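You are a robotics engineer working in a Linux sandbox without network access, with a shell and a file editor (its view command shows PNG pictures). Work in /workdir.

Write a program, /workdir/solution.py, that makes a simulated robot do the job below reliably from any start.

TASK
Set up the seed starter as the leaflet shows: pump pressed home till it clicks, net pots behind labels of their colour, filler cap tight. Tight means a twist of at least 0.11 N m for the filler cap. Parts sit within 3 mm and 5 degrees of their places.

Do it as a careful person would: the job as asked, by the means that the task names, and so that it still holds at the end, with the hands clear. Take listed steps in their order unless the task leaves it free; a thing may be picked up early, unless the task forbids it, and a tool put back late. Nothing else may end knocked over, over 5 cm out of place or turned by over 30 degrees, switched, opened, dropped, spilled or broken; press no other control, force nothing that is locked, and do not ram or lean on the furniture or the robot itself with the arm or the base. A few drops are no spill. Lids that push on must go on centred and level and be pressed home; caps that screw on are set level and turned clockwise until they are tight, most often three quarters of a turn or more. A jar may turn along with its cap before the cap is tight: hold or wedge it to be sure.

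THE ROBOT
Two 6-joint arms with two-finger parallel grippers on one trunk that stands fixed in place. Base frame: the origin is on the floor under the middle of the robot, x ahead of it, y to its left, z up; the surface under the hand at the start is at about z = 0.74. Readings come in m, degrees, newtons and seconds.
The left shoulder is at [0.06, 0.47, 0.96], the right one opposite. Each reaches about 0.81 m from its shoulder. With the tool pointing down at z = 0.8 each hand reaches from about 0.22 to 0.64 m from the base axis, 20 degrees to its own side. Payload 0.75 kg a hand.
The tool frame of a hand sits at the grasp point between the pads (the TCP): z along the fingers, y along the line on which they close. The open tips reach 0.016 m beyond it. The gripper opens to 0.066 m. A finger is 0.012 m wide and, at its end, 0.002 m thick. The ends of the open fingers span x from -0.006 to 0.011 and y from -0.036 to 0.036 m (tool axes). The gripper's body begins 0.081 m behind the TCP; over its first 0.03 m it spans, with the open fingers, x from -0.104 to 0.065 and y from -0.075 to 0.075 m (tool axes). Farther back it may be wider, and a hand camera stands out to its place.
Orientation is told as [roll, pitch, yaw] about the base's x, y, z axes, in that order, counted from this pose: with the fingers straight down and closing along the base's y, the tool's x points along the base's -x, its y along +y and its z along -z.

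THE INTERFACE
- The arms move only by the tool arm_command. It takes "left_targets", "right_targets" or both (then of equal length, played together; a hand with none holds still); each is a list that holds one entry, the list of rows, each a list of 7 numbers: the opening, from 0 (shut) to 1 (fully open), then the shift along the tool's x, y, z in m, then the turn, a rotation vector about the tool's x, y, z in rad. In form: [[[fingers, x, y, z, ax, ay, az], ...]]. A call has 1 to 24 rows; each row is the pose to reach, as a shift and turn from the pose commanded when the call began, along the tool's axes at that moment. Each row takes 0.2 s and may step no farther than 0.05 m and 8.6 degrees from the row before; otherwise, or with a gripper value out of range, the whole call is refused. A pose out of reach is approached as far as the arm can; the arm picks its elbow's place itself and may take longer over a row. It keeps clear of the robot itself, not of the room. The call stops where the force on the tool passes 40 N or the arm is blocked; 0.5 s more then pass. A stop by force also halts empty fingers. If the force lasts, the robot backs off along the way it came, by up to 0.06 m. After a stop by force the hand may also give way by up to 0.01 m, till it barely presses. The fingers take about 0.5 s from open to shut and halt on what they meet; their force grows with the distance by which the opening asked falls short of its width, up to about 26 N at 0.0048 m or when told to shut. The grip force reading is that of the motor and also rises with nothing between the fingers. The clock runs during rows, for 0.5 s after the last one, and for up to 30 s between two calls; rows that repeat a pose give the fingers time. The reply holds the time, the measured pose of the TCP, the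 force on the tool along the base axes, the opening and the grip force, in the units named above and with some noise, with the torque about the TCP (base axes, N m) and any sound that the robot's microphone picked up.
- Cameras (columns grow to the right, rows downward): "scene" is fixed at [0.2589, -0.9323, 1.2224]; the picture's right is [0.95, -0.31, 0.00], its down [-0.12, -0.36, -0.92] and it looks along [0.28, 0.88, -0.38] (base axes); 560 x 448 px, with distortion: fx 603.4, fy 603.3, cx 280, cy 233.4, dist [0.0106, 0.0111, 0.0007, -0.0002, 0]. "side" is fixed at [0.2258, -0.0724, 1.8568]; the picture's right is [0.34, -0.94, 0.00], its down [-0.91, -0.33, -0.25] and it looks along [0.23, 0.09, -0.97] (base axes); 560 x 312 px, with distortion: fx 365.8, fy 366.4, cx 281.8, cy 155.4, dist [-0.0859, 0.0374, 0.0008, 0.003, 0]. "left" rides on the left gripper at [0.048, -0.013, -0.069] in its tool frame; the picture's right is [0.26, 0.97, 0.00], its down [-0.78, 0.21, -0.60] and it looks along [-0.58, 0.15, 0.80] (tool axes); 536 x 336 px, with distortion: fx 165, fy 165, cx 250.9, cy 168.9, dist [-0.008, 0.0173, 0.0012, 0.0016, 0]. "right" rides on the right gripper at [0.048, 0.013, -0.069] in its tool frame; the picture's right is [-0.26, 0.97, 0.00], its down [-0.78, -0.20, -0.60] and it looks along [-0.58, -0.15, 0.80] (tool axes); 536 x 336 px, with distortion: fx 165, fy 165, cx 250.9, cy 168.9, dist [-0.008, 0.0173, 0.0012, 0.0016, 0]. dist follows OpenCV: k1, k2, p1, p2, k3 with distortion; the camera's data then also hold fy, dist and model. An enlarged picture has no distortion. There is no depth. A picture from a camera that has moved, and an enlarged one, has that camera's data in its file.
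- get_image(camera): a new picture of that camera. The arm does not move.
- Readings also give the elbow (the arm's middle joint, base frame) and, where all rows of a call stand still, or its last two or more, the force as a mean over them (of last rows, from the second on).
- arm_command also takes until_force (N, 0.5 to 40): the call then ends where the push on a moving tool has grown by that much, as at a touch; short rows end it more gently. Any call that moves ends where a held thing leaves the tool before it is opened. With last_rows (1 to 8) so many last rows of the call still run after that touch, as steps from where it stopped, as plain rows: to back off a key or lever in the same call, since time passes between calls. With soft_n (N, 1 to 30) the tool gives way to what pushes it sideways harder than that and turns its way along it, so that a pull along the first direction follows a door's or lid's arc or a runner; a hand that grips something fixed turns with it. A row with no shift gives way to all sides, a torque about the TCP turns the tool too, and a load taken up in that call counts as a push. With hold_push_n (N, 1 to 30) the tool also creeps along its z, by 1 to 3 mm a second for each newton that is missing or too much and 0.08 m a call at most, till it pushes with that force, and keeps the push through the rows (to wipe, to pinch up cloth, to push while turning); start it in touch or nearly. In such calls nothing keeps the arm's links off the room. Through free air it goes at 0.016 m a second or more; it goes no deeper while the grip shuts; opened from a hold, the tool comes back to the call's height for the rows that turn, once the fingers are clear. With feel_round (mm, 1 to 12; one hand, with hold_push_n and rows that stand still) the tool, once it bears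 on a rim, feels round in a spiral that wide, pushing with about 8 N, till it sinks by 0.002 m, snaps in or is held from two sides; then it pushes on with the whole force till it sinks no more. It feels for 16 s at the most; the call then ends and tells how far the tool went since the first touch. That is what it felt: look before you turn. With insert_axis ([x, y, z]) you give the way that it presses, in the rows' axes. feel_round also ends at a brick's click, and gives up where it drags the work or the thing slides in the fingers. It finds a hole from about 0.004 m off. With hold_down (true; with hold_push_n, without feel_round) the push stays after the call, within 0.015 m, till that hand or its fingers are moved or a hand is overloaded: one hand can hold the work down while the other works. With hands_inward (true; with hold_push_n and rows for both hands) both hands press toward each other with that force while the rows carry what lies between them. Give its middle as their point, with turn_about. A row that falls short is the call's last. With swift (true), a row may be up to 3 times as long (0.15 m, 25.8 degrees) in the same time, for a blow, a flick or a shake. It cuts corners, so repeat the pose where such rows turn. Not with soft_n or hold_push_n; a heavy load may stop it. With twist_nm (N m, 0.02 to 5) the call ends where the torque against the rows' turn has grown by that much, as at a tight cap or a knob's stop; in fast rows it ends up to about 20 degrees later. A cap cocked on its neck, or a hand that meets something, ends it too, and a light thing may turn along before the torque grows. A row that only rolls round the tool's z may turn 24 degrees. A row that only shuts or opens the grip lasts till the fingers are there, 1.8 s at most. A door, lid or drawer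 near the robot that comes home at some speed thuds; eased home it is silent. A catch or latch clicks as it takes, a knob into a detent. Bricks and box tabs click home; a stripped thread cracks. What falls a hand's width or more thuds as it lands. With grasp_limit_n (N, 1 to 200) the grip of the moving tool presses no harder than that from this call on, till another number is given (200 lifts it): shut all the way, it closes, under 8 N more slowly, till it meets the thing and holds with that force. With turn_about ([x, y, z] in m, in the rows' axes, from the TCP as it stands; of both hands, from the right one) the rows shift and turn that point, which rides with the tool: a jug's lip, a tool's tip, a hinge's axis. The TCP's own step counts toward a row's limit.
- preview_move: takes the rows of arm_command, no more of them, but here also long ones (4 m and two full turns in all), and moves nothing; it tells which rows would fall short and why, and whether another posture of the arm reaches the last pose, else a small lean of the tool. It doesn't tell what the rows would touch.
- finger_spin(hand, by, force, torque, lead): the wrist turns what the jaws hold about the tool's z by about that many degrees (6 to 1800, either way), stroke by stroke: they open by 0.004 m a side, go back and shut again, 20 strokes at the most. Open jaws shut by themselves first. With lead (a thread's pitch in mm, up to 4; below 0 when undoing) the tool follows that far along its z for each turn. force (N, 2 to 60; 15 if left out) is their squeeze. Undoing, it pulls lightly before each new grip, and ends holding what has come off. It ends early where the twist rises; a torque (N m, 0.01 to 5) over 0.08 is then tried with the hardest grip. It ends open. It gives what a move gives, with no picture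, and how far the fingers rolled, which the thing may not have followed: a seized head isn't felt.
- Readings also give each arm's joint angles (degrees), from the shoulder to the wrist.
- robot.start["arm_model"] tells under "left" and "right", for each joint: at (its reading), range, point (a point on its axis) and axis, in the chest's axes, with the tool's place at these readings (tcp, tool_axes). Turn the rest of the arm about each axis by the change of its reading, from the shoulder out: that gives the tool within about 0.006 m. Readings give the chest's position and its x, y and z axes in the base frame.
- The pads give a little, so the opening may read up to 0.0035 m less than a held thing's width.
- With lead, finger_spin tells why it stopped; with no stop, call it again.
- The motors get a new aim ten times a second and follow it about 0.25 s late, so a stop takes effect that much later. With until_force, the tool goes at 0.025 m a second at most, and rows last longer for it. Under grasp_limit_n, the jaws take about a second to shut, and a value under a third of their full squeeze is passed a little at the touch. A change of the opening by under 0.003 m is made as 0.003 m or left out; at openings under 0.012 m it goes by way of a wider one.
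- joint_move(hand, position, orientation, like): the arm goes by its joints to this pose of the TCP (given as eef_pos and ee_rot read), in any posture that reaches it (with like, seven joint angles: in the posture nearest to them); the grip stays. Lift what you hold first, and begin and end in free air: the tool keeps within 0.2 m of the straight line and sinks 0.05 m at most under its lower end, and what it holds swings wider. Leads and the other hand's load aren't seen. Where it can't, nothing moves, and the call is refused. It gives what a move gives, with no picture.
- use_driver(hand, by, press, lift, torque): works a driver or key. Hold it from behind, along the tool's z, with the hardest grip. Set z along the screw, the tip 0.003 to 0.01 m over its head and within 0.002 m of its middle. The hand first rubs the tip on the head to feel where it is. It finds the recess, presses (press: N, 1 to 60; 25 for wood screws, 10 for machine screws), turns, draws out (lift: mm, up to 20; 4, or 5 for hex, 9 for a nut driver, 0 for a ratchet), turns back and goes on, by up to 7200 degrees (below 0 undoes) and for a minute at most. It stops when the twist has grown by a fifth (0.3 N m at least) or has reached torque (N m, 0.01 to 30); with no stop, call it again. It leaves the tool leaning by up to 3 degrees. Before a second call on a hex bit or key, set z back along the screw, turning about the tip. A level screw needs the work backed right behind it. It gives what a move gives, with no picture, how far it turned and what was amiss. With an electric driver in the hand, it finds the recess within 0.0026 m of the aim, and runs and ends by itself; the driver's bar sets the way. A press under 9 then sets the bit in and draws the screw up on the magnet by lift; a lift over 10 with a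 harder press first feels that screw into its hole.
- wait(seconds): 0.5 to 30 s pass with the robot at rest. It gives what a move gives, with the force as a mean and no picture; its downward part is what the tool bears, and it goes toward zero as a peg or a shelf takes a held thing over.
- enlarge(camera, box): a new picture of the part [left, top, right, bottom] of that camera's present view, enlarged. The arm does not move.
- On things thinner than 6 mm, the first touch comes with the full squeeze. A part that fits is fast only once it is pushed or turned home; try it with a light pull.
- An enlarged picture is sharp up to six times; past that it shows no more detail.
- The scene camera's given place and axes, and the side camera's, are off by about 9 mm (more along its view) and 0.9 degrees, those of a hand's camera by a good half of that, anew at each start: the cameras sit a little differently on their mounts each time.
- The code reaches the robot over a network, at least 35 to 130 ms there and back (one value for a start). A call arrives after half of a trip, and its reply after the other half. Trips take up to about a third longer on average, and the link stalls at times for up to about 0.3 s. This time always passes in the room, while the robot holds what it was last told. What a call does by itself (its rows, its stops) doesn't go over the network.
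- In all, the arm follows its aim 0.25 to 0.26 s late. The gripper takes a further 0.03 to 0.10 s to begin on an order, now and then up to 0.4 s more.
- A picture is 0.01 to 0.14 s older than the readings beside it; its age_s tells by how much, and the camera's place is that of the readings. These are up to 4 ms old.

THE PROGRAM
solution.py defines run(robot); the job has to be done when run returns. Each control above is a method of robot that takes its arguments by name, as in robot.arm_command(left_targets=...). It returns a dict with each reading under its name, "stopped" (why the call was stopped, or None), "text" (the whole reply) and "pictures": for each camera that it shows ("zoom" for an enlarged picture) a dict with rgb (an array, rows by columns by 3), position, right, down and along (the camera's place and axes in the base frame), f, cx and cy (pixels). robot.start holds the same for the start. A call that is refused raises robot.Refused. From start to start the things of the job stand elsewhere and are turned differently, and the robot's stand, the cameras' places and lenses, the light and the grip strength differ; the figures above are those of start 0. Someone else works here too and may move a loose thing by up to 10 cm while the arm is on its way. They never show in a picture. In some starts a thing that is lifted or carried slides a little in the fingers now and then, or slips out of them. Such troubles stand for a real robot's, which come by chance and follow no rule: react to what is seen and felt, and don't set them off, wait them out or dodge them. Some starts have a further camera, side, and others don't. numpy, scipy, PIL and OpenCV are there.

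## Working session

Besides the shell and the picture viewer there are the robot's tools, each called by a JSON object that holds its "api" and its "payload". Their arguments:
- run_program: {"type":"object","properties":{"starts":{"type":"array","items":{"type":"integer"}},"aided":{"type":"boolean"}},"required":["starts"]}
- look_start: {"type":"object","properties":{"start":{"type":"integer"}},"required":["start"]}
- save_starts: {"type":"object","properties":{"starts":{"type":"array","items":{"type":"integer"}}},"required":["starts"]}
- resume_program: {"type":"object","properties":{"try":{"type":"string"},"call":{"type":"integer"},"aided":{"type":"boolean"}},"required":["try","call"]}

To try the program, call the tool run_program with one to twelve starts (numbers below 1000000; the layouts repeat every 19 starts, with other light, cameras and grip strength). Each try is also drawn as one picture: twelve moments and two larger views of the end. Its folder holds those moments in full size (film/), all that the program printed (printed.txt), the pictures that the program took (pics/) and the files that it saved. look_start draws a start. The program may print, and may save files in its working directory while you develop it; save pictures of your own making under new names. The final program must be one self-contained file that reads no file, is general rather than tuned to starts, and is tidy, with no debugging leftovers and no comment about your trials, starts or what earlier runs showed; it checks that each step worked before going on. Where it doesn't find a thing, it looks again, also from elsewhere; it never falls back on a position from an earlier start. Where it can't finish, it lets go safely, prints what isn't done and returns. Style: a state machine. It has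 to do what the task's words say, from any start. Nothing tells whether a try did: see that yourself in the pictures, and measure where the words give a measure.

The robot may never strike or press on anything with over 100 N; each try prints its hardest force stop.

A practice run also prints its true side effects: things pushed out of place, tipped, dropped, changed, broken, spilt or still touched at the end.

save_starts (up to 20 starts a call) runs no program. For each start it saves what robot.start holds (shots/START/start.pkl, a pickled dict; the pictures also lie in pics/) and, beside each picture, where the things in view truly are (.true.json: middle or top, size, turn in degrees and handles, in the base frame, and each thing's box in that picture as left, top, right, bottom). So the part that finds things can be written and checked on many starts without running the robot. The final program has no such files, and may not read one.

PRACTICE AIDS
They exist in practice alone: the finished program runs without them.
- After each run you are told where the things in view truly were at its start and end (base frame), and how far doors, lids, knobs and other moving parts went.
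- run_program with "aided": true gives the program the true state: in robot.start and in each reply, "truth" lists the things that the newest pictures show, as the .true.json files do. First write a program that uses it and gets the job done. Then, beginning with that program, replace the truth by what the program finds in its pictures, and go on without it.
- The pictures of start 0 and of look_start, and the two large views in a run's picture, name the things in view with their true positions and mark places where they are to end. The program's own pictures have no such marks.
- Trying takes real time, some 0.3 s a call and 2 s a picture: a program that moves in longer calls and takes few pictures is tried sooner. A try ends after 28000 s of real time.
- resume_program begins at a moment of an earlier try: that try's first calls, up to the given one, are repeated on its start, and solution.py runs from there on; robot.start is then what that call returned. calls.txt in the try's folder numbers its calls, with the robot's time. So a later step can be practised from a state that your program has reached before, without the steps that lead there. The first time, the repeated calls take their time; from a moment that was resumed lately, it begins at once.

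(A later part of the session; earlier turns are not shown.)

```bash
cd /workdir; ls; ls src dev; wc -l src/m*.py
```

```text
dev
pics
runs
shots
solution.py
src
start0
tmp
dev:
L
cal_old.py
cap.py
ck.py
cov.py
data.py
e1.py
e2.py
ed.py
ev.py
fa.py
fitlib.py
go.sh
lk.py
mont.py
p1.py
p2.py
p3.py
pics.py
plot.py
rep.py
s1.py
seats.py
shape.py
sl.py
smoke.py
sum.py
t1.py
t10.py
t11.py
t12.py
t13.py
t14.py
t15.py
t2.py
t3.py
t4.py
t5.py
t6.py
t7.py
t8.py
t9.py
tankm.py
tw
u1.py
u2.py
u3.py
u4.py
u5.py
u6.py
u7.py
v1.py
v2.py
v3.py
v4.py
v5.py
v6.py
v7.py
vw.py
w1.py
w10.py
w11.py
w12.py
w13.py
w14.py
w15.py
w16.py
w17.py
w18.py
w2.py
w3.py
w4.py
w5.py
w6.py
w7.py
w8.py
w9.py
when.py
x1.py
x2.py
x3.py
x4.py
x5.py
x6.py
x7.py
x8.py
x_base.py

src:
build.sh
core.py
dev_collect.py
dev_drop.py
dev_log.py
dev_run.py
dev_x.py
m0_head.py
m1_geometry.py
m2_shapes.py
m3_kinds.py
m4_arm.py
m5_world.py
m6_views.py
m7_fitting.py
m8_finding.py
m9_planning.py
ma_looking.py
mb_handling.py
mc_job.py
    32 src/m0_head.py
    89 src/m1_geometry.py
   146 src/m2_shapes.py
   224 src/m3_kinds.py
   230 src/m4_arm.py
   175 src/m5_world.py
   148 src/m6_views.py
   176 src/m7_fitting.py
   233 src/m8_finding.py
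   181 src/m9_planning.py
   162 src/ma_looking.py
   234 src/mb_handling.py
   488 src/mc_job.py
  2518 total
```

```bash
cd /workdir; cat src/mc_job.py
```

```text
# --------------------------------------------------------------------- the state machine

TRIES_PER_PART, TRIES_IN_ALL, STEPS_IN_ALL = 10, 40, 900


class Job:
    """The state machine. Each state is a method that does one step and returns the next state."""

    def __init__(self, robot):
        self.arms = [Arm(robot, side) for side in ("left", "right")]
        self.world, self.calibration = World(self.arms), Calibration(self.arms)
        self.views, self.slots, self.labels = [], [], None
        self.tank = self.tank_way = None
        self.tank_just_seen = self.inspection_due = False
        self.pulls = self.tank_searches = 0
        self.part = self.slot = self.move = None
        self.troubles, self.steps = [], 0
        self.state = "wake"

    @property
    def failures(self):
        """How often the work on the current place has gone wrong."""
        return self.troubles.count(self.slot)

    def step(self):
        self.steps += 1
        if self.steps == STEPS_IN_ALL:
            self.state = "finish"
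        try:
            self.state = getattr(self, self.state)()
        except Exception as trouble:
            print(f"{self.state}: {trouble}")
            self.state = self.state_after(trouble)

    def state_after(self, trouble):
        self.troubles.append(self.slot)
        if self.state in ("pick", "pull_tank") and self.move:
            self.move.grip.cost += 2.0
        if self.state in ("finish", "clear_hands"):
            return "clear_hands" if self.failures < 3 else "done"
        if self.failures >= TRIES_PER_PART or len(self.troubles) >= TRIES_IN_ALL:
            return "finish"
        return "retry" if isinstance(trouble, Misfit) and self.failures % 3 else "recover"

    # Getting to know the table.

    def wake(self):
        """Each hand camera finds its own fingers, and so its place on the hand."""
        for arm in self.arms:
            for turn in (0, 35, -35):
                self.world.travel(arm, REST_POSTURE + np.eye(6)[5] * turn * DEG)
                sighting = sight_fingers(snap(arm, apply(arm.hand(), -12 * MM * UP), 0.08))
                if sighting.match > 0.65:
                    self.calibration.add(sighting, of_tank=False)
                    break
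        return "survey_table"

    def survey_table(self):
        self.views = survey(self.world, unit(UP - [0.15 * (len(self.troubles) % 3), 0, 0]))
        for arm in self.arms:
            arm.colour_cast = colour_cast([view for view in self.views if view.arm is arm])
        if self.world.mat:
            find_fixtures(self.world, self.views)
        return "find_tank"

    def find_tank(self):
        """Tries the places where the tank was or seems to be, and calibrates the arms on it."""
        self.tank_searches += 1
        chart = Chart(self.world, self.views, but=self.world.things)
        guesses = [poses[len(poses) // 4] for poses in chart.guesses(TANK, 4)]
        for guess in ([self.tank.pose] if self.tank else []) + guesses:
            point = apply(guess, TANK.mesh.centre)
            view = look_at(self.world, nearest_arm(self.world, point), point, [0.24, 0.3], 0.25)
            sightings = [self.sight_tank(view, guess @ turn, [], False) for turn in about(Z, [0, np.pi]) if view]
            if any(sightings):
                best = max(filter(None, sightings), key=lambda sighting: sighting.merit)
                if self.tank is None:
                    self.tank = Thing(TANK, best.pose)
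                    self.world.things.append(self.tank)
                self.tank_came_to(best.pose, self.first(view.arm))
                self.tank_searches = 0
                return "find_parts"
        raise Trouble("the tank was not found")

    def sight_tank(self, view, pose, occluders, sure):
        """Fits the tank, of which a part that has slipped from the hand may hide some: the deck its whole opening."""
        tank = self.tank
        if self.part and self.part.kind is DECK:
            tank = Thing(TANK, tank.pose, [*tank.riders, Thing(DECK, tank.pose @ shift(np.array(DECK_SEAT) * MM))])
        return sight_tank(view, tank, pose, occluders, sure, np.interp(self.tank_searches, [1, 4], [0.8, 0.6]))

    def tank_came_to(self, pose, arms):
        """Takes note that the tank stands about there now, and measures it with these arms."""
        self.tank.move_to(self.world.settled(TANK, planar(*pose[:3, 3], yaw_of(pose))))
        level = self.world.mat is None or self.world.rests_level(TANK, self.tank.pose, 8 * MM)
        self.calibration.new_station(self.tank.pose, *(() if level else (4 * DEG, 4 * MM)))
        count = 3 if self.world.mat else 5
        for arm in arms:
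            if not arm.held and self.view_tank(arm, count) < count - 1:
                raise Trouble("the tank was not seen well enough")
        self.tank_just_seen = True

    def first(self, arm):
        return sorted(self.arms, key=lambda other: other is not arm)

    def view_tank(self, arm, count):
        """Looks at the tank from several sides, which calibrates the arm; tells how many looks showed it."""
        views, shown = [], 0
        while shown < count and len(views) < count + 3:
            view = look_at(self.world, arm, self.tank.centre, [0.24, 0.3], 0.23, views)
            if view is None:
                break
            views.append(view)
            sighting = self.sight_tank(view, self.tank.pose, self.world.others(self.tank), shown > 1)
            if sighting:
                self.calibration.add(sighting)
                self.tank.move_to(self.calibration.tank)
                shown += 1
        return shown

    def find_parts(self):
        """Finds all loose parts afresh; where they were last seen serves only as a hint."""
        world = self.world
        find_fixtures(world, self.views)
        known = [self.tank, *self.tank.riders] + [arm.held for arm in self.arms if arm.held]
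        if self.slot and self.part and self.part not in known and self.found_at_seat():
            known.append(self.part)
        former, world.things = [thing for thing in world.things if thing not in known], known
        world.fixtures.append(UNSURVEYED)
        for effort in range(4):
            if self.missing() and effort == 2:
                self.views += survey(world, unit(UP - [0.5, 0, 0]))
            for doubt in world.doubts[:5] if effort % 2 else []:
                self.views += look_around(world, doubt.centre, 2, 0.12 + doubt.kind.mesh.radius, 0.1)
            self.find_missing(former + world.doubts * bool(effort), 0.03 if effort % 2 else 0.18)
        world.fixtures.remove(UNSURVEYED)
        posts = [thing.pose for thing in world.things if thing.kind is POST and thing not in known]
        world.holders = [Obstacle(POST_HOLDER, pose) for pose in posts if lean_of(pose) < 10 * DEG] or world.holders
        self.views = []
        return "read_labels"

    def missing(self):
        kinds = list(KIT)
        for thing in self.world.others(self.tank):
            kinds.remove(thing.kind)
        return kinds

    def find_missing(self, hints, margin):
        chart, missing = Chart(self.world, self.views), self.missing()
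        for kind in dict.fromkeys(missing):
            count, hinted = missing.count(kind), [[thing.pose] for thing in hints if thing.kind is kind]
            found = chart.find(kind, count, margin, chain(hinted, chart.guesses(kind, 3 * count + 11)))
            self.world.things += found
            chart.explain(found)
        self.world.doubts = chart.doubts

    def found_at_seat(self):
        """Tells whether the current part is seen in, on or just beside its seat, and takes note of its pose."""
        part, seat = self.part, self.seat()
        if length((part.centre - apply(seat, part.kind.mesh.centre))[:2]) > 0.12:
            return False
        views = look_around(self.world, apply(seat, part.kind.mesh.centre), 3, 0.1 + part.kind.mesh.radius)
        for start in seat, raised(seat, self.slot.mouth / 2), raised(seat, self.slot.mouth):
            loose = spread(start, apply(start, part.kind.mesh.centre), 7 * MM, 7 * MM, 10 * DEG, 10 * DEG)
            pose = sight_in_all(self.world, views, part, start, loose, 12 * MM, 0.1)
            if pose is not None and not self.world.phantom(part.kind, pose):
                part.pose = pose
                return True
        return False

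    def read_labels(self):
        """Reads the colours of the labels, if the tank's front can be seen where it stands."""
        views, hues = [], 0
        toward, point = unit(UP - self.tank.pose[:3, Y]), apply(self.tank.pose, np.array([0, -64, 31]) * MM)
        for arm in self.arms * 2:
            if self.labels is None and (self.tank_placed() or toward[X] < 0.3):
                view = look_at(self.world, arm, point, [0.2, 0.26], 0.18, views, toward, 8)
                if view:
                    views.append(view)
                    hues += label_hues(self.world, view, self.tank)
                    self.labels = label_order(hues)
        if not self.tank_placed():
            return "clear_way"
        if self.labels is None:
            raise Trouble("the labels could not be read")
        self.slots = self.slots or leaflet_slots(self.labels)
        return "next_part"

    # Bringing the tank within reach.

    def tank_placed(self):
        """Whether the tank stands well; one that cannot be brought there may stay farther off."""
        off = motion_of(inverse(tank_goal(self.world, self.tank)) @ self.tank.pose)
        worst = max(length(off[:2]) / (28 * MM), abs(off[5]) / (12 * DEG), lean_of(self.tank.pose) / (1.2 * DEG))
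        return worst < (1 if self.pulls < 5 else 4)

    def clear_way(self):
        self.part = self.slot = self.move = None
        plan = plan_tank_way(self.world, self.tank)
        if plan is None:
            self.pulls += 2
            raise Trouble("the tank has no way to the front")
        self.tank_way, blockers = plan
        self.part = next(iter([arm.held for arm in self.arms if arm.held] + blockers), None)
        return "plan" if self.part else "pull_tank"

    def pull_tank(self):
        self.pulls += 1
        plan = plan_pull(self.world, self.tank, self.tank_way)
        if plan is None:
            raise Trouble("no hand can take hold of the tank")
        self.move, count = plan
        arm, grip = self.move.arm, self.move.grip
        hover(self.world, arm, self.tank.pose @ grip.pose, self.move.berth.opening(grip))
        self.watch_tank(arm)
        close_on(arm, self.tank.pose @ grip.pose, grip, TANK.squeeze)
        try:
            slide(arm, self.tank_way[:count] @ grip.pose)
        finally:
            self.tank.move_to(arm.hand() @ inverse(grip.pose))
        arm.relax()
        let_go(arm, self.move.berth.opening(grip))
        self.tank_came_to(self.tank.pose, self.first(arm))
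        return "read_labels"

    def watch_tank(self, arm):
        """Checks the tank's pose in a picture from where the hand is, and sharpens it for work nearby."""
        view, expected = snap(arm, self.tank.centre, 0.2), self.calibration.tank
        near = spread(expected, arm.hand()[:3, 3], 2 * MM, 2 * MM, 0.5 * DEG, 0.5 * DEG)
        sighting = sight(self.world, view, self.tank, near, 4 * MM, expected)
        moved = length(apply(sighting.pose, TANK.points) - apply(expected, TANK.points)).max()
        if sighting.match > 0.62 and moved < 3 * MM:
            self.calibration.add(sighting)
            self.tank.move_to(sight(self.world, view, self.tank, near / 9, pose=self.calibration.tank).pose)
        elif not (self.tank_just_seen and sighting.match > 0.4):
            raise Trouble("the tank is not where it was")
        self.tank_just_seen = False

    # Moving one part.

    def next_part(self):
        """Takes up the leaflet's next step, with the part that is in hand or nearest to its seat."""
        self.slot = next((slot for slot in self.slots if slot.thing is None), None)
        if self.slot is None:
            return "inspect" if self.inspection_due else "finish"
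        kind, goal = self.slot.kind, apply(self.seat(), self.slot.kind.mesh.centre)
        for arm in self.arms:
            if arm.held and arm.held.kind is not kind:
                self.put_aside(arm)
        loose = [thing for thing in self.world.things if thing.kind is kind and thing not in self.tank.riders]
        self.part = min(loose, key=lambda thing: length(thing.centre - goal) * (not self.world.holder(thing)), default=None)
        if self.part is None:
            return "search"
        if self.inspection_due:
            return "inspect"
        seated = length(self.part.centre - goal) < 7 * MM and not self.world.holder(self.part)
        return "check" if seated and (self.slot.secured or kind not in LOCKING) else "plan"

    def seat(self):
        return self.tank.pose @ self.slot.pose

    def plan(self):
        """Chooses the next pick or put: straight to the goal if that is good, else by way of the table."""
        world, part = self.world, self.part
        on_tank = self.slot and self.tank.distance(part.points).min() < 15 * MM
        berths = [Berth(part.pose, self.slot.rise, 4 * MM) if on_tank else Berth(part.pose)]
        if self.slot:
            berths += [Berth(raised(self.seat(), gap), self.slot.rise - gap, 3 * MM, 400 * gap, gap)
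                       for gap in np.arange(0, self.slot.drop + MM, 2 * MM)]
            self.move = plan_move(world, part, berths)
            if self.move is None or self.move.cost > REGRASP_COST + 4:
                self.move = plan_move(world, part, berths + free_berths(world, part))
        else:
            lane = [Obstacle([block(135, 74, 10, 0, 62)], pose) for pose in self.tank_way[::2]]
            self.move = plan_move(world, part, berths + free_berths(world, part, lane, 0.0))
        if self.move is None:
            raise Trouble(f"no way to move the {part.kind.name}")
        return "carry" if self.move.arm.held else "pick"

    def pick(self):
        world, part, move, arm = self.world, self.part, self.move, self.move.arm
        grip = replace(move.grip, pose=inverse(part.pose) @ move.pose @ move.grip.pose)
        hover(world, arm, part.pose @ grip.pose, move.berth.opening(grip))
        sighting = sight_resting(world, close_up(arm, part), part)
        if not credible(sighting, part.kind):
            raise Trouble(f"the {part.kind.name} is not where it was")
        former, part.pose = Thing(part.kind, part.pose), sighting.pose
        if length(part.pose[:3, Z] - former.pose[:3, Z]) > 0.2 or length(part.centre - former.centre) > 25 * MM:
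            return "plan"
        world.misses.append(Thing(part.kind, part.pose))
        close_on(arm, part.pose @ grip.pose, grip, part.kind.squeeze)
        arm.held, arm.grasp = part, replace(move.grip)
        if not measure_grasp(world, arm):
            arm.held = None
            raise Trouble(f"the {part.kind.name} is not seen in the fingers")
        world.misses.clear()
        if self.slot and part.kind in LOCKING and move.grip.fits:
            place = inverse(self.seat()) @ part.pose
            if length(place[:2, 3]) < 5 * MM and place[Z, 3] < 7.5 * MM and lean_of(place) < 10 * DEG:
                self.move = Move(arm, arm.grasp, Berth(self.seat(), play=3 * MM), part.pose, 0.0)
                return "secure"
        move_freely(arm, raised(arm.hand(), move.berth.rise), 2 * CREEP)
        return "plan"

    def carry(self):
        """Brings the part over the place where it goes, and looks at how it sits in the fingers there."""
        move, arm = self.move, self.move.arm
        give_way(self.world, arm)
        self.world.travel(arm, arm.solve(raised(move.pose, move.berth.rise) @ arm.grasp.pose))
        if not measure_grasp(self.world, arm, move.berth.snug):
            raise Trouble(f"the {self.part.kind.name} is not seen in the fingers")
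        if not np.isfinite(access_cost(self.world, arm, self.part, move.berth, arm.grasp, move.pose[None] @ arm.grasp.pose)):
            return "plan"
        return "fit" if move.berth.snug else "put_down"

    def put_down(self):
        move, arm = self.move, self.move.arm
        set_down(Fitter(self.world, arm, move.pose))
        let_go(arm, move.berth.opening(arm.grasp))
        self.part.pose = self.world.settled(self.part.kind, move.pose)
        return "plan" if self.slot or not np.isfinite(move.berth.toll) else "clear_way"

    def fitter(self):
        """Moves the held part about its seat, turned as the plan has it."""
        twin = about(Z, yaw_of(inverse(self.move.berth.pose) @ self.move.pose))
        return Fitter(self.world, self.move.arm, self.seat() @ twin)

    def fit(self):
        move, arm, slot = self.move, self.move.arm, self.slot
        self.watch_tank(arm)
        fitter, arm.sounds = self.fitter(), ""
        if slot.kind is HOOD:
            self.aim_at_tenon(fitter)
        insert(fitter, slot, move.berth.gap)
        return "secure"

    def secure(self):
        """Presses the pump home or screws the cap tight, and lets go of whichever part it is."""
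        arm, slot = self.move.arm, self.slot
        try:
            if slot.kind is PUMP:
                press_home(self.fitter())
            if slot.kind is CAP:
                screw_on(self.fitter())
            slot.secured = True
        finally:
            if slot.kind not in ROOMY:
                arm.relax()
            let_go(arm, self.move.berth.opening(arm.grasp))
        if slot.kind is CAP:
            self.tank_came_to(self.tank.pose, [arm])
        return "check"

    def aim_at_tenon(self, fitter):
        """The post has play in its socket: holds the hood aside, so that the camera sees where its top is."""
        post, arm = next(thing for thing in self.tank.riders if thing.kind is POST), fitter.arm
        aside = -22 * MM * unit(apply(inverse(fitter.seat), arm.camera()[:3, 3])[:2])
        move_freely(arm, fitter.hand(self.slot.rise, aside))
        near = spread(post.pose, post.pose[:3, 3], 0.5 * MM, 0.5 * MM, DEG, 1.5 * DEG)
        sighting = sight(self.world, snap(arm, apply(post.pose, 0.12 * UP), 0.08), post, near, 3 * MM)
        if credible(sighting, POST):
            post.pose = sighting.pose
        twist = (yaw_of(inverse(fitter.seat) @ post.pose) + np.pi / 2) % np.pi - np.pi / 2
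        tenon = apply(inverse(fitter.seat) @ post.pose, 0.142 * UP)
        fitter.seat = fitter.seat @ planar(tenon[X], tenon[Y], 0.0, twist)

    def check(self):
        """Accepts the part if it is seen in its place, from where a hand is or else from several sides."""
        part, slot = self.part, self.slot
        views = [close_up(arm, part) for arm in self.arms if length(arm.hand()[:3, 3] - part.centre) < 0.15]
        for more in (0, 3):
            views += look_around(self.world, apply(self.seat(), part.kind.mesh.centre), more, 0.1 + part.kind.mesh.radius)
            poses = self.seen_in_place(slot, part, views)
            if poses:
                part.pose = poses[(len(poses) - 1) // 2]
                if self.misplacement(slot, part.pose) < (0.75 if slot.kind in ROOMY else 0.9) + 0.1 * self.failures:
                    slot.thing = part
                    self.tank.riders.append(part)
                    self.inspection_due = slot.kind in (CAP, HOOD) or any(arm.heard("thud") for arm in self.arms)
                    return "next_part"
        if not poses:
            raise Trouble(f"the {part.kind.name} is not seen in its place")
        raise Misfit(f"the {part.kind.name} does not sit well")

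    def home(self, slot):
        return self.tank.pose @ slot.pose @ (HOOD_DROOP if slot.kind is HOOD else np.eye(4))

    def misplacement(self, slot, pose):
        """How far a pose is off, as a share of the 3 mm and 5 degrees that the task allows."""
        home, centre = self.home(slot), slot.kind.mesh.centre
        turn = motion_of(inverse(home) @ pose)[3:] * [1, 1, bool(slot.kind.symmetry)]
        return max(length(apply(pose, centre) - apply(home, centre)) / (3 * MM), length(turn) / (5 * DEG))

    def seen_in_place(self, slot, part, views):
        """The part's pose in each view that shows it about in its place, the least misplaced first.

        Depth is poorly seen, so a part that seems neither raised nor cocked is taken to rest on its seat.
        """
        home, poses = self.home(slot), []
        centre = apply(home, slot.kind.mesh.centre)
        for view in views:
            sighting = sight(self.world, view, part, spread(home, centre, 2.5 * MM, 3 * MM, 3 * DEG, 3 * DEG), 5 * MM, home)
            rise = apply(sighting.pose, slot.kind.mesh.centre)[Z] - centre[Z]
            if rise < 2 * MM and lean_of(inverse(home) @ sighting.pose) < 4 * DEG:
                seated = spread(home, centre, 2.5 * MM, 0.1 * MM, 0.3 * DEG, 3 * DEG)
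                sighting = sight(self.world, view, part, seated, 4 * MM, home)
            if slot.kind is DECK:
                sighting = best_of_lookalikes(self.world, view, part, sighting)
            poses += [sighting.pose] if credible(sighting, slot.kind) else []
        return sorted(poses, key=lambda pose: self.misplacement(slot, pose))

    # When something has gone wrong, and at the end.

    def retry(self):
        for arm in self.arms:
            withdraw(self.world, arm)
        return "plan"

    def recover(self):
        """Gets the hands clear and looks at everything anew, as any loose thing may have been moved."""
        for arm in self.arms:
            withdraw(self.world, arm)
        self.inspection_due = len(self.tank.riders) > 1 if self.tank else False
        return "survey_table"

    def search(self):
        self.part = hunt(self.world, self.slot.kind, self.tank)
        if self.part is None:
            self.troubles += [self.slot] * 2
            self.world.misses.clear()
            raise Trouble(f"the {self.slot.kind.name} was not found")
        self.world.things.append(self.part)
        return "next_part"

    def inspect(self):
        """Looks over the fitted parts, the uppermost first, and strikes off those that have been upset."""
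        views, upset = look_over(self.world, self.tank), []
        for slot in reversed(self.slots):
            if slot.thing and slot.kind not in LOCKING and self.seen_amiss(slot, views):
                self.slot, self.part, slot.thing = slot, slot.thing, None
                self.tank.riders.remove(self.part)
                self.world.things.remove(self.part)
                upset.append(self.part)
        self.world.things += upset
        self.inspection_due = False
        for arm in self.arms:
            arm.sounds = ""
        if upset:
            raise Trouble("no longer in place: " + ", ".join(part.kind.name for part in upset))
        return "next_part"

    def seen_amiss(self, slot, views):
        """Whether several pictures show a fitted part's place, but none of them the part in it."""
        exact = spread(slot.thing.pose, slot.thing.centre, MM, MM, DEG, DEG)
        clear = [view for view in views if sight(self.world, view, slot.thing, exact).share > 0.45]
        poses = self.seen_in_place(slot, slot.thing, clear)
        return len(clear) > 1 and not any(self.misplacement(slot, pose) < 1.5 for pose in poses)

    def finish(self):
        undone = [slot.kind.name for slot in self.slots if slot.thing is None] if self.slots else ["any part"]
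        print("Not fitted: " + ", ".join(undone) if undone else "The seed starter is set up.")
        self.slot, self.troubles = None, []
        return "clear_hands"

    def clear_hands(self):
        """Puts down what is still held and takes both hands clear."""
        for arm in self.arms:
            withdraw(self.world, arm)
            if arm.held:
                self.put_aside(arm)
            self.world.travel(arm, REST_POSTURE)
        return "done"

    def put_aside(self, arm):
        """Sets what an arm holds down on the table."""
        self.part = arm.held
        self.move = plan_move(self.world, arm.held, [Berth(arm.held.pose)] + free_berths(self.world, arm.held, toll=0.0))
        if self.move is None:
            raise Trouble(f"no place to put the {self.part.kind.name}")
        give_way(self.world, arm)
        self.world.travel(arm, arm.solve(raised(self.move.pose, self.move.berth.rise) @ arm.grasp.pose))
        self.put_down()


def run(robot):
    job = Job(robot)
    while job.state != "done":
        job.step()
```

```bash
cd /workdir/dev; cat go.sh; echo ----; cat smoke.py; echo ----; cat cov.py; echo; cat ../src/build.sh; ls ../runs | tail -30
```

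```text
#!/bin/bash
# go.sh STATEFILE 'stop1,stop2' [extra dev file]
cd /workdir
python3 - "$1" "$2" <<'PY'
import sys,json,glob
json.dump(dict(resume=(glob.glob('/workdir/runs/'+sys.argv[1]+'*')+[''])[0] if sys.argv[1] else '',stop=[s for s in sys.argv[2].split(',') if s],**json.loads(__import__('os').environ.get('OPT','{}')),only=[s for s in __import__('os').environ.get('ONLY','').split(',') if s]),open('/workdir/tmp/dev.json','w'));print(open('/workdir/tmp/dev.json').read())
PY
src/build.sh dev_log.py dev_run.py $3 && python3 -c "import solution"
----
"""smoke.py TAG RUN[:first:last[:states]] ... : runs each logged state once with the current dev solution on a lenient replay; reports crashes and changed outcomes"""
import rep,vw,sys,os,cv2,traceback,pickle,time
cv2.setNumThreads(1)
class Lenient(rep.Replay):
    def __getattr__(s,name):
        if name not in('arm_command','enlarge','wait','joint_move'): raise AttributeError(name)
        def call(**k):
            C=s.L['calls'];i=s.count;s.made+=1
            if s.made>400: raise rep.End()
            if name=='enlarge':
                i=next((j for j in range(i,len(C)) if C[j][0]=='enlarge' and C[j][1]['camera']==k['camera']),None)
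                if i is None: raise rep.End()
                s.count=i+1
            elif i<min(len(C),s.until) and C[i][0]!='enlarge': s.count+=1
            else: i=max(j for j in range(min(i,len(C))) if C[j][0]!='enlarge')
            r=dict(C[i][2]);r['pictures']={c:{**p,'rgb':cv2.imdecode(p['rgb'],1)} for c,p in r['pictures'].items()};return r
        return call
S=rep.module('/workdir/solution.py');S._say=lambda *w:None;hit=set()
M=sys.monitoring;M.use_tool_id(1,'c')
def line(code,n):
    if code.co_filename=='/workdir/solution.py': hit.add(n)
    return M.DISABLE
M.register_callback(1,M.events.LINE,line);M.set_events(1,M.events.LINE)
for a in sys.argv[2:]:
    run,*rest=a.split(':');r=Lenient(run);st=vw.states(run);t0=time.time();n=0
    first,last=(int(rest[0]),int(rest[1])) if rest else (0,9999)
    for (c,_,f),(c2,_,f2) in zip(st,st[1:]):
        name=os.path.basename(f)[:-4].split('_',2)[2];then=os.path.basename(f2)[:-4].split('_',2)[2]
        if not first<=c<=last or rest[2:] and name not in rest[2].split(','): continue
        job=S._load(r,f);r.until,r.made,r.sights=c2,0,[];n+=1
        try: got=getattr(job,job.state)()
        except S.Trouble as e: got='T:'+str(e)
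        except rep.End: got='end'
        except Exception: got='CRASH '+traceback.format_exc(limit=-2)
        if got!=then and not(got[:2]=='T:' and then in('recover','retry')): print(run[-3:],c,name,job.part and job.part.kind.name,'was',then,'now',got,flush=True)
    print(run,n,'states %.0fs'%(time.time()-t0),flush=True)
    pickle.dump(hit,open(f'/workdir/tmp/hit_{sys.argv[1]}.pkl','wb'))
----
"""lines of the program (without dev hooks) that no smoke run reached"""
import pickle,glob,ast
hit=set().union(*[pickle.load(open(f,'rb')) for f in glob.glob('/workdir/tmp/hit_*.pkl')])
src=open('/workdir/solution.py').read();L=src.split('\n');end=next(i for i,l in enumerate(L) if l.startswith('def run('))
start=next(i for i,l in enumerate(L) if l.startswith('class Arm'))
for f in ast.walk(ast.parse(src)):
    if isinstance(f,ast.FunctionDef) and start<f.lineno<end:
        miss=[n for n in ast.walk(f) if isinstance(n,ast.stmt) and n is not f and not isinstance(n,(ast.Raise,ast.Return,ast.Break,ast.Continue,ast.Try)) and not(isinstance(n,ast.Expr) and isinstance(n.value,ast.Constant)) and not any(k in hit for k in range(n.lineno,n.end_lineno+1))]
        if miss: print(f.name,sorted(n.lineno for n in miss))

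#!/bin/bash
# build.sh [extra dev files...] -> ../solution.py
cd /workdir/src
python3 - "$@" <<'PY'
import sys,glob
parts=[open(f).read().strip('\n') for f in sorted(glob.glob('m*.py'))]
open('/workdir/src/core.py','w').write('\n\n\n'.join(parts)+'\n')
if sys.argv[1:]!=['core']: open('/workdir/solution.py','w').write('\n\n\n'.join(parts+[open(f).read().strip('\n') for f in sys.argv[1:]])+'\n')
PY
024_start79
024_start80
024_start82
024_start83
024_start90
024_start91
025_start117
025_start118
025_start120
025_start121
025_start126
025_start128
025_start129
025_start132
026_start136
026_start137
026_start139
026_start140
026_start145
026_start147
026_start148
026_start151
027_start136
027_start152
027_start153
027_start157
027_start161
027_start162
027_start165
027_start168
```

```bash
cd /workdir/dev; ./go.sh '' ''; rm -f ../tmp/hit_*; (./L smoke.py a 027_start162 > ../tmp/sa.txt 2>&1 &) ; ./L smoke.py b 027_start161:90:200 027_start165:700:940 > ../tmp/sb.txt 2>&1; sleep 5; cat ../tmp/sa.txt ../tmp/sb.txt
```

```text
{"resume": "", "stop": [], "only": []}
027_start161 19 states 22s
165 917 next_part lamp hood was inspect now finish
165 917 inspect lamp hood was finish now end
027_start165 42 states 31s
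```

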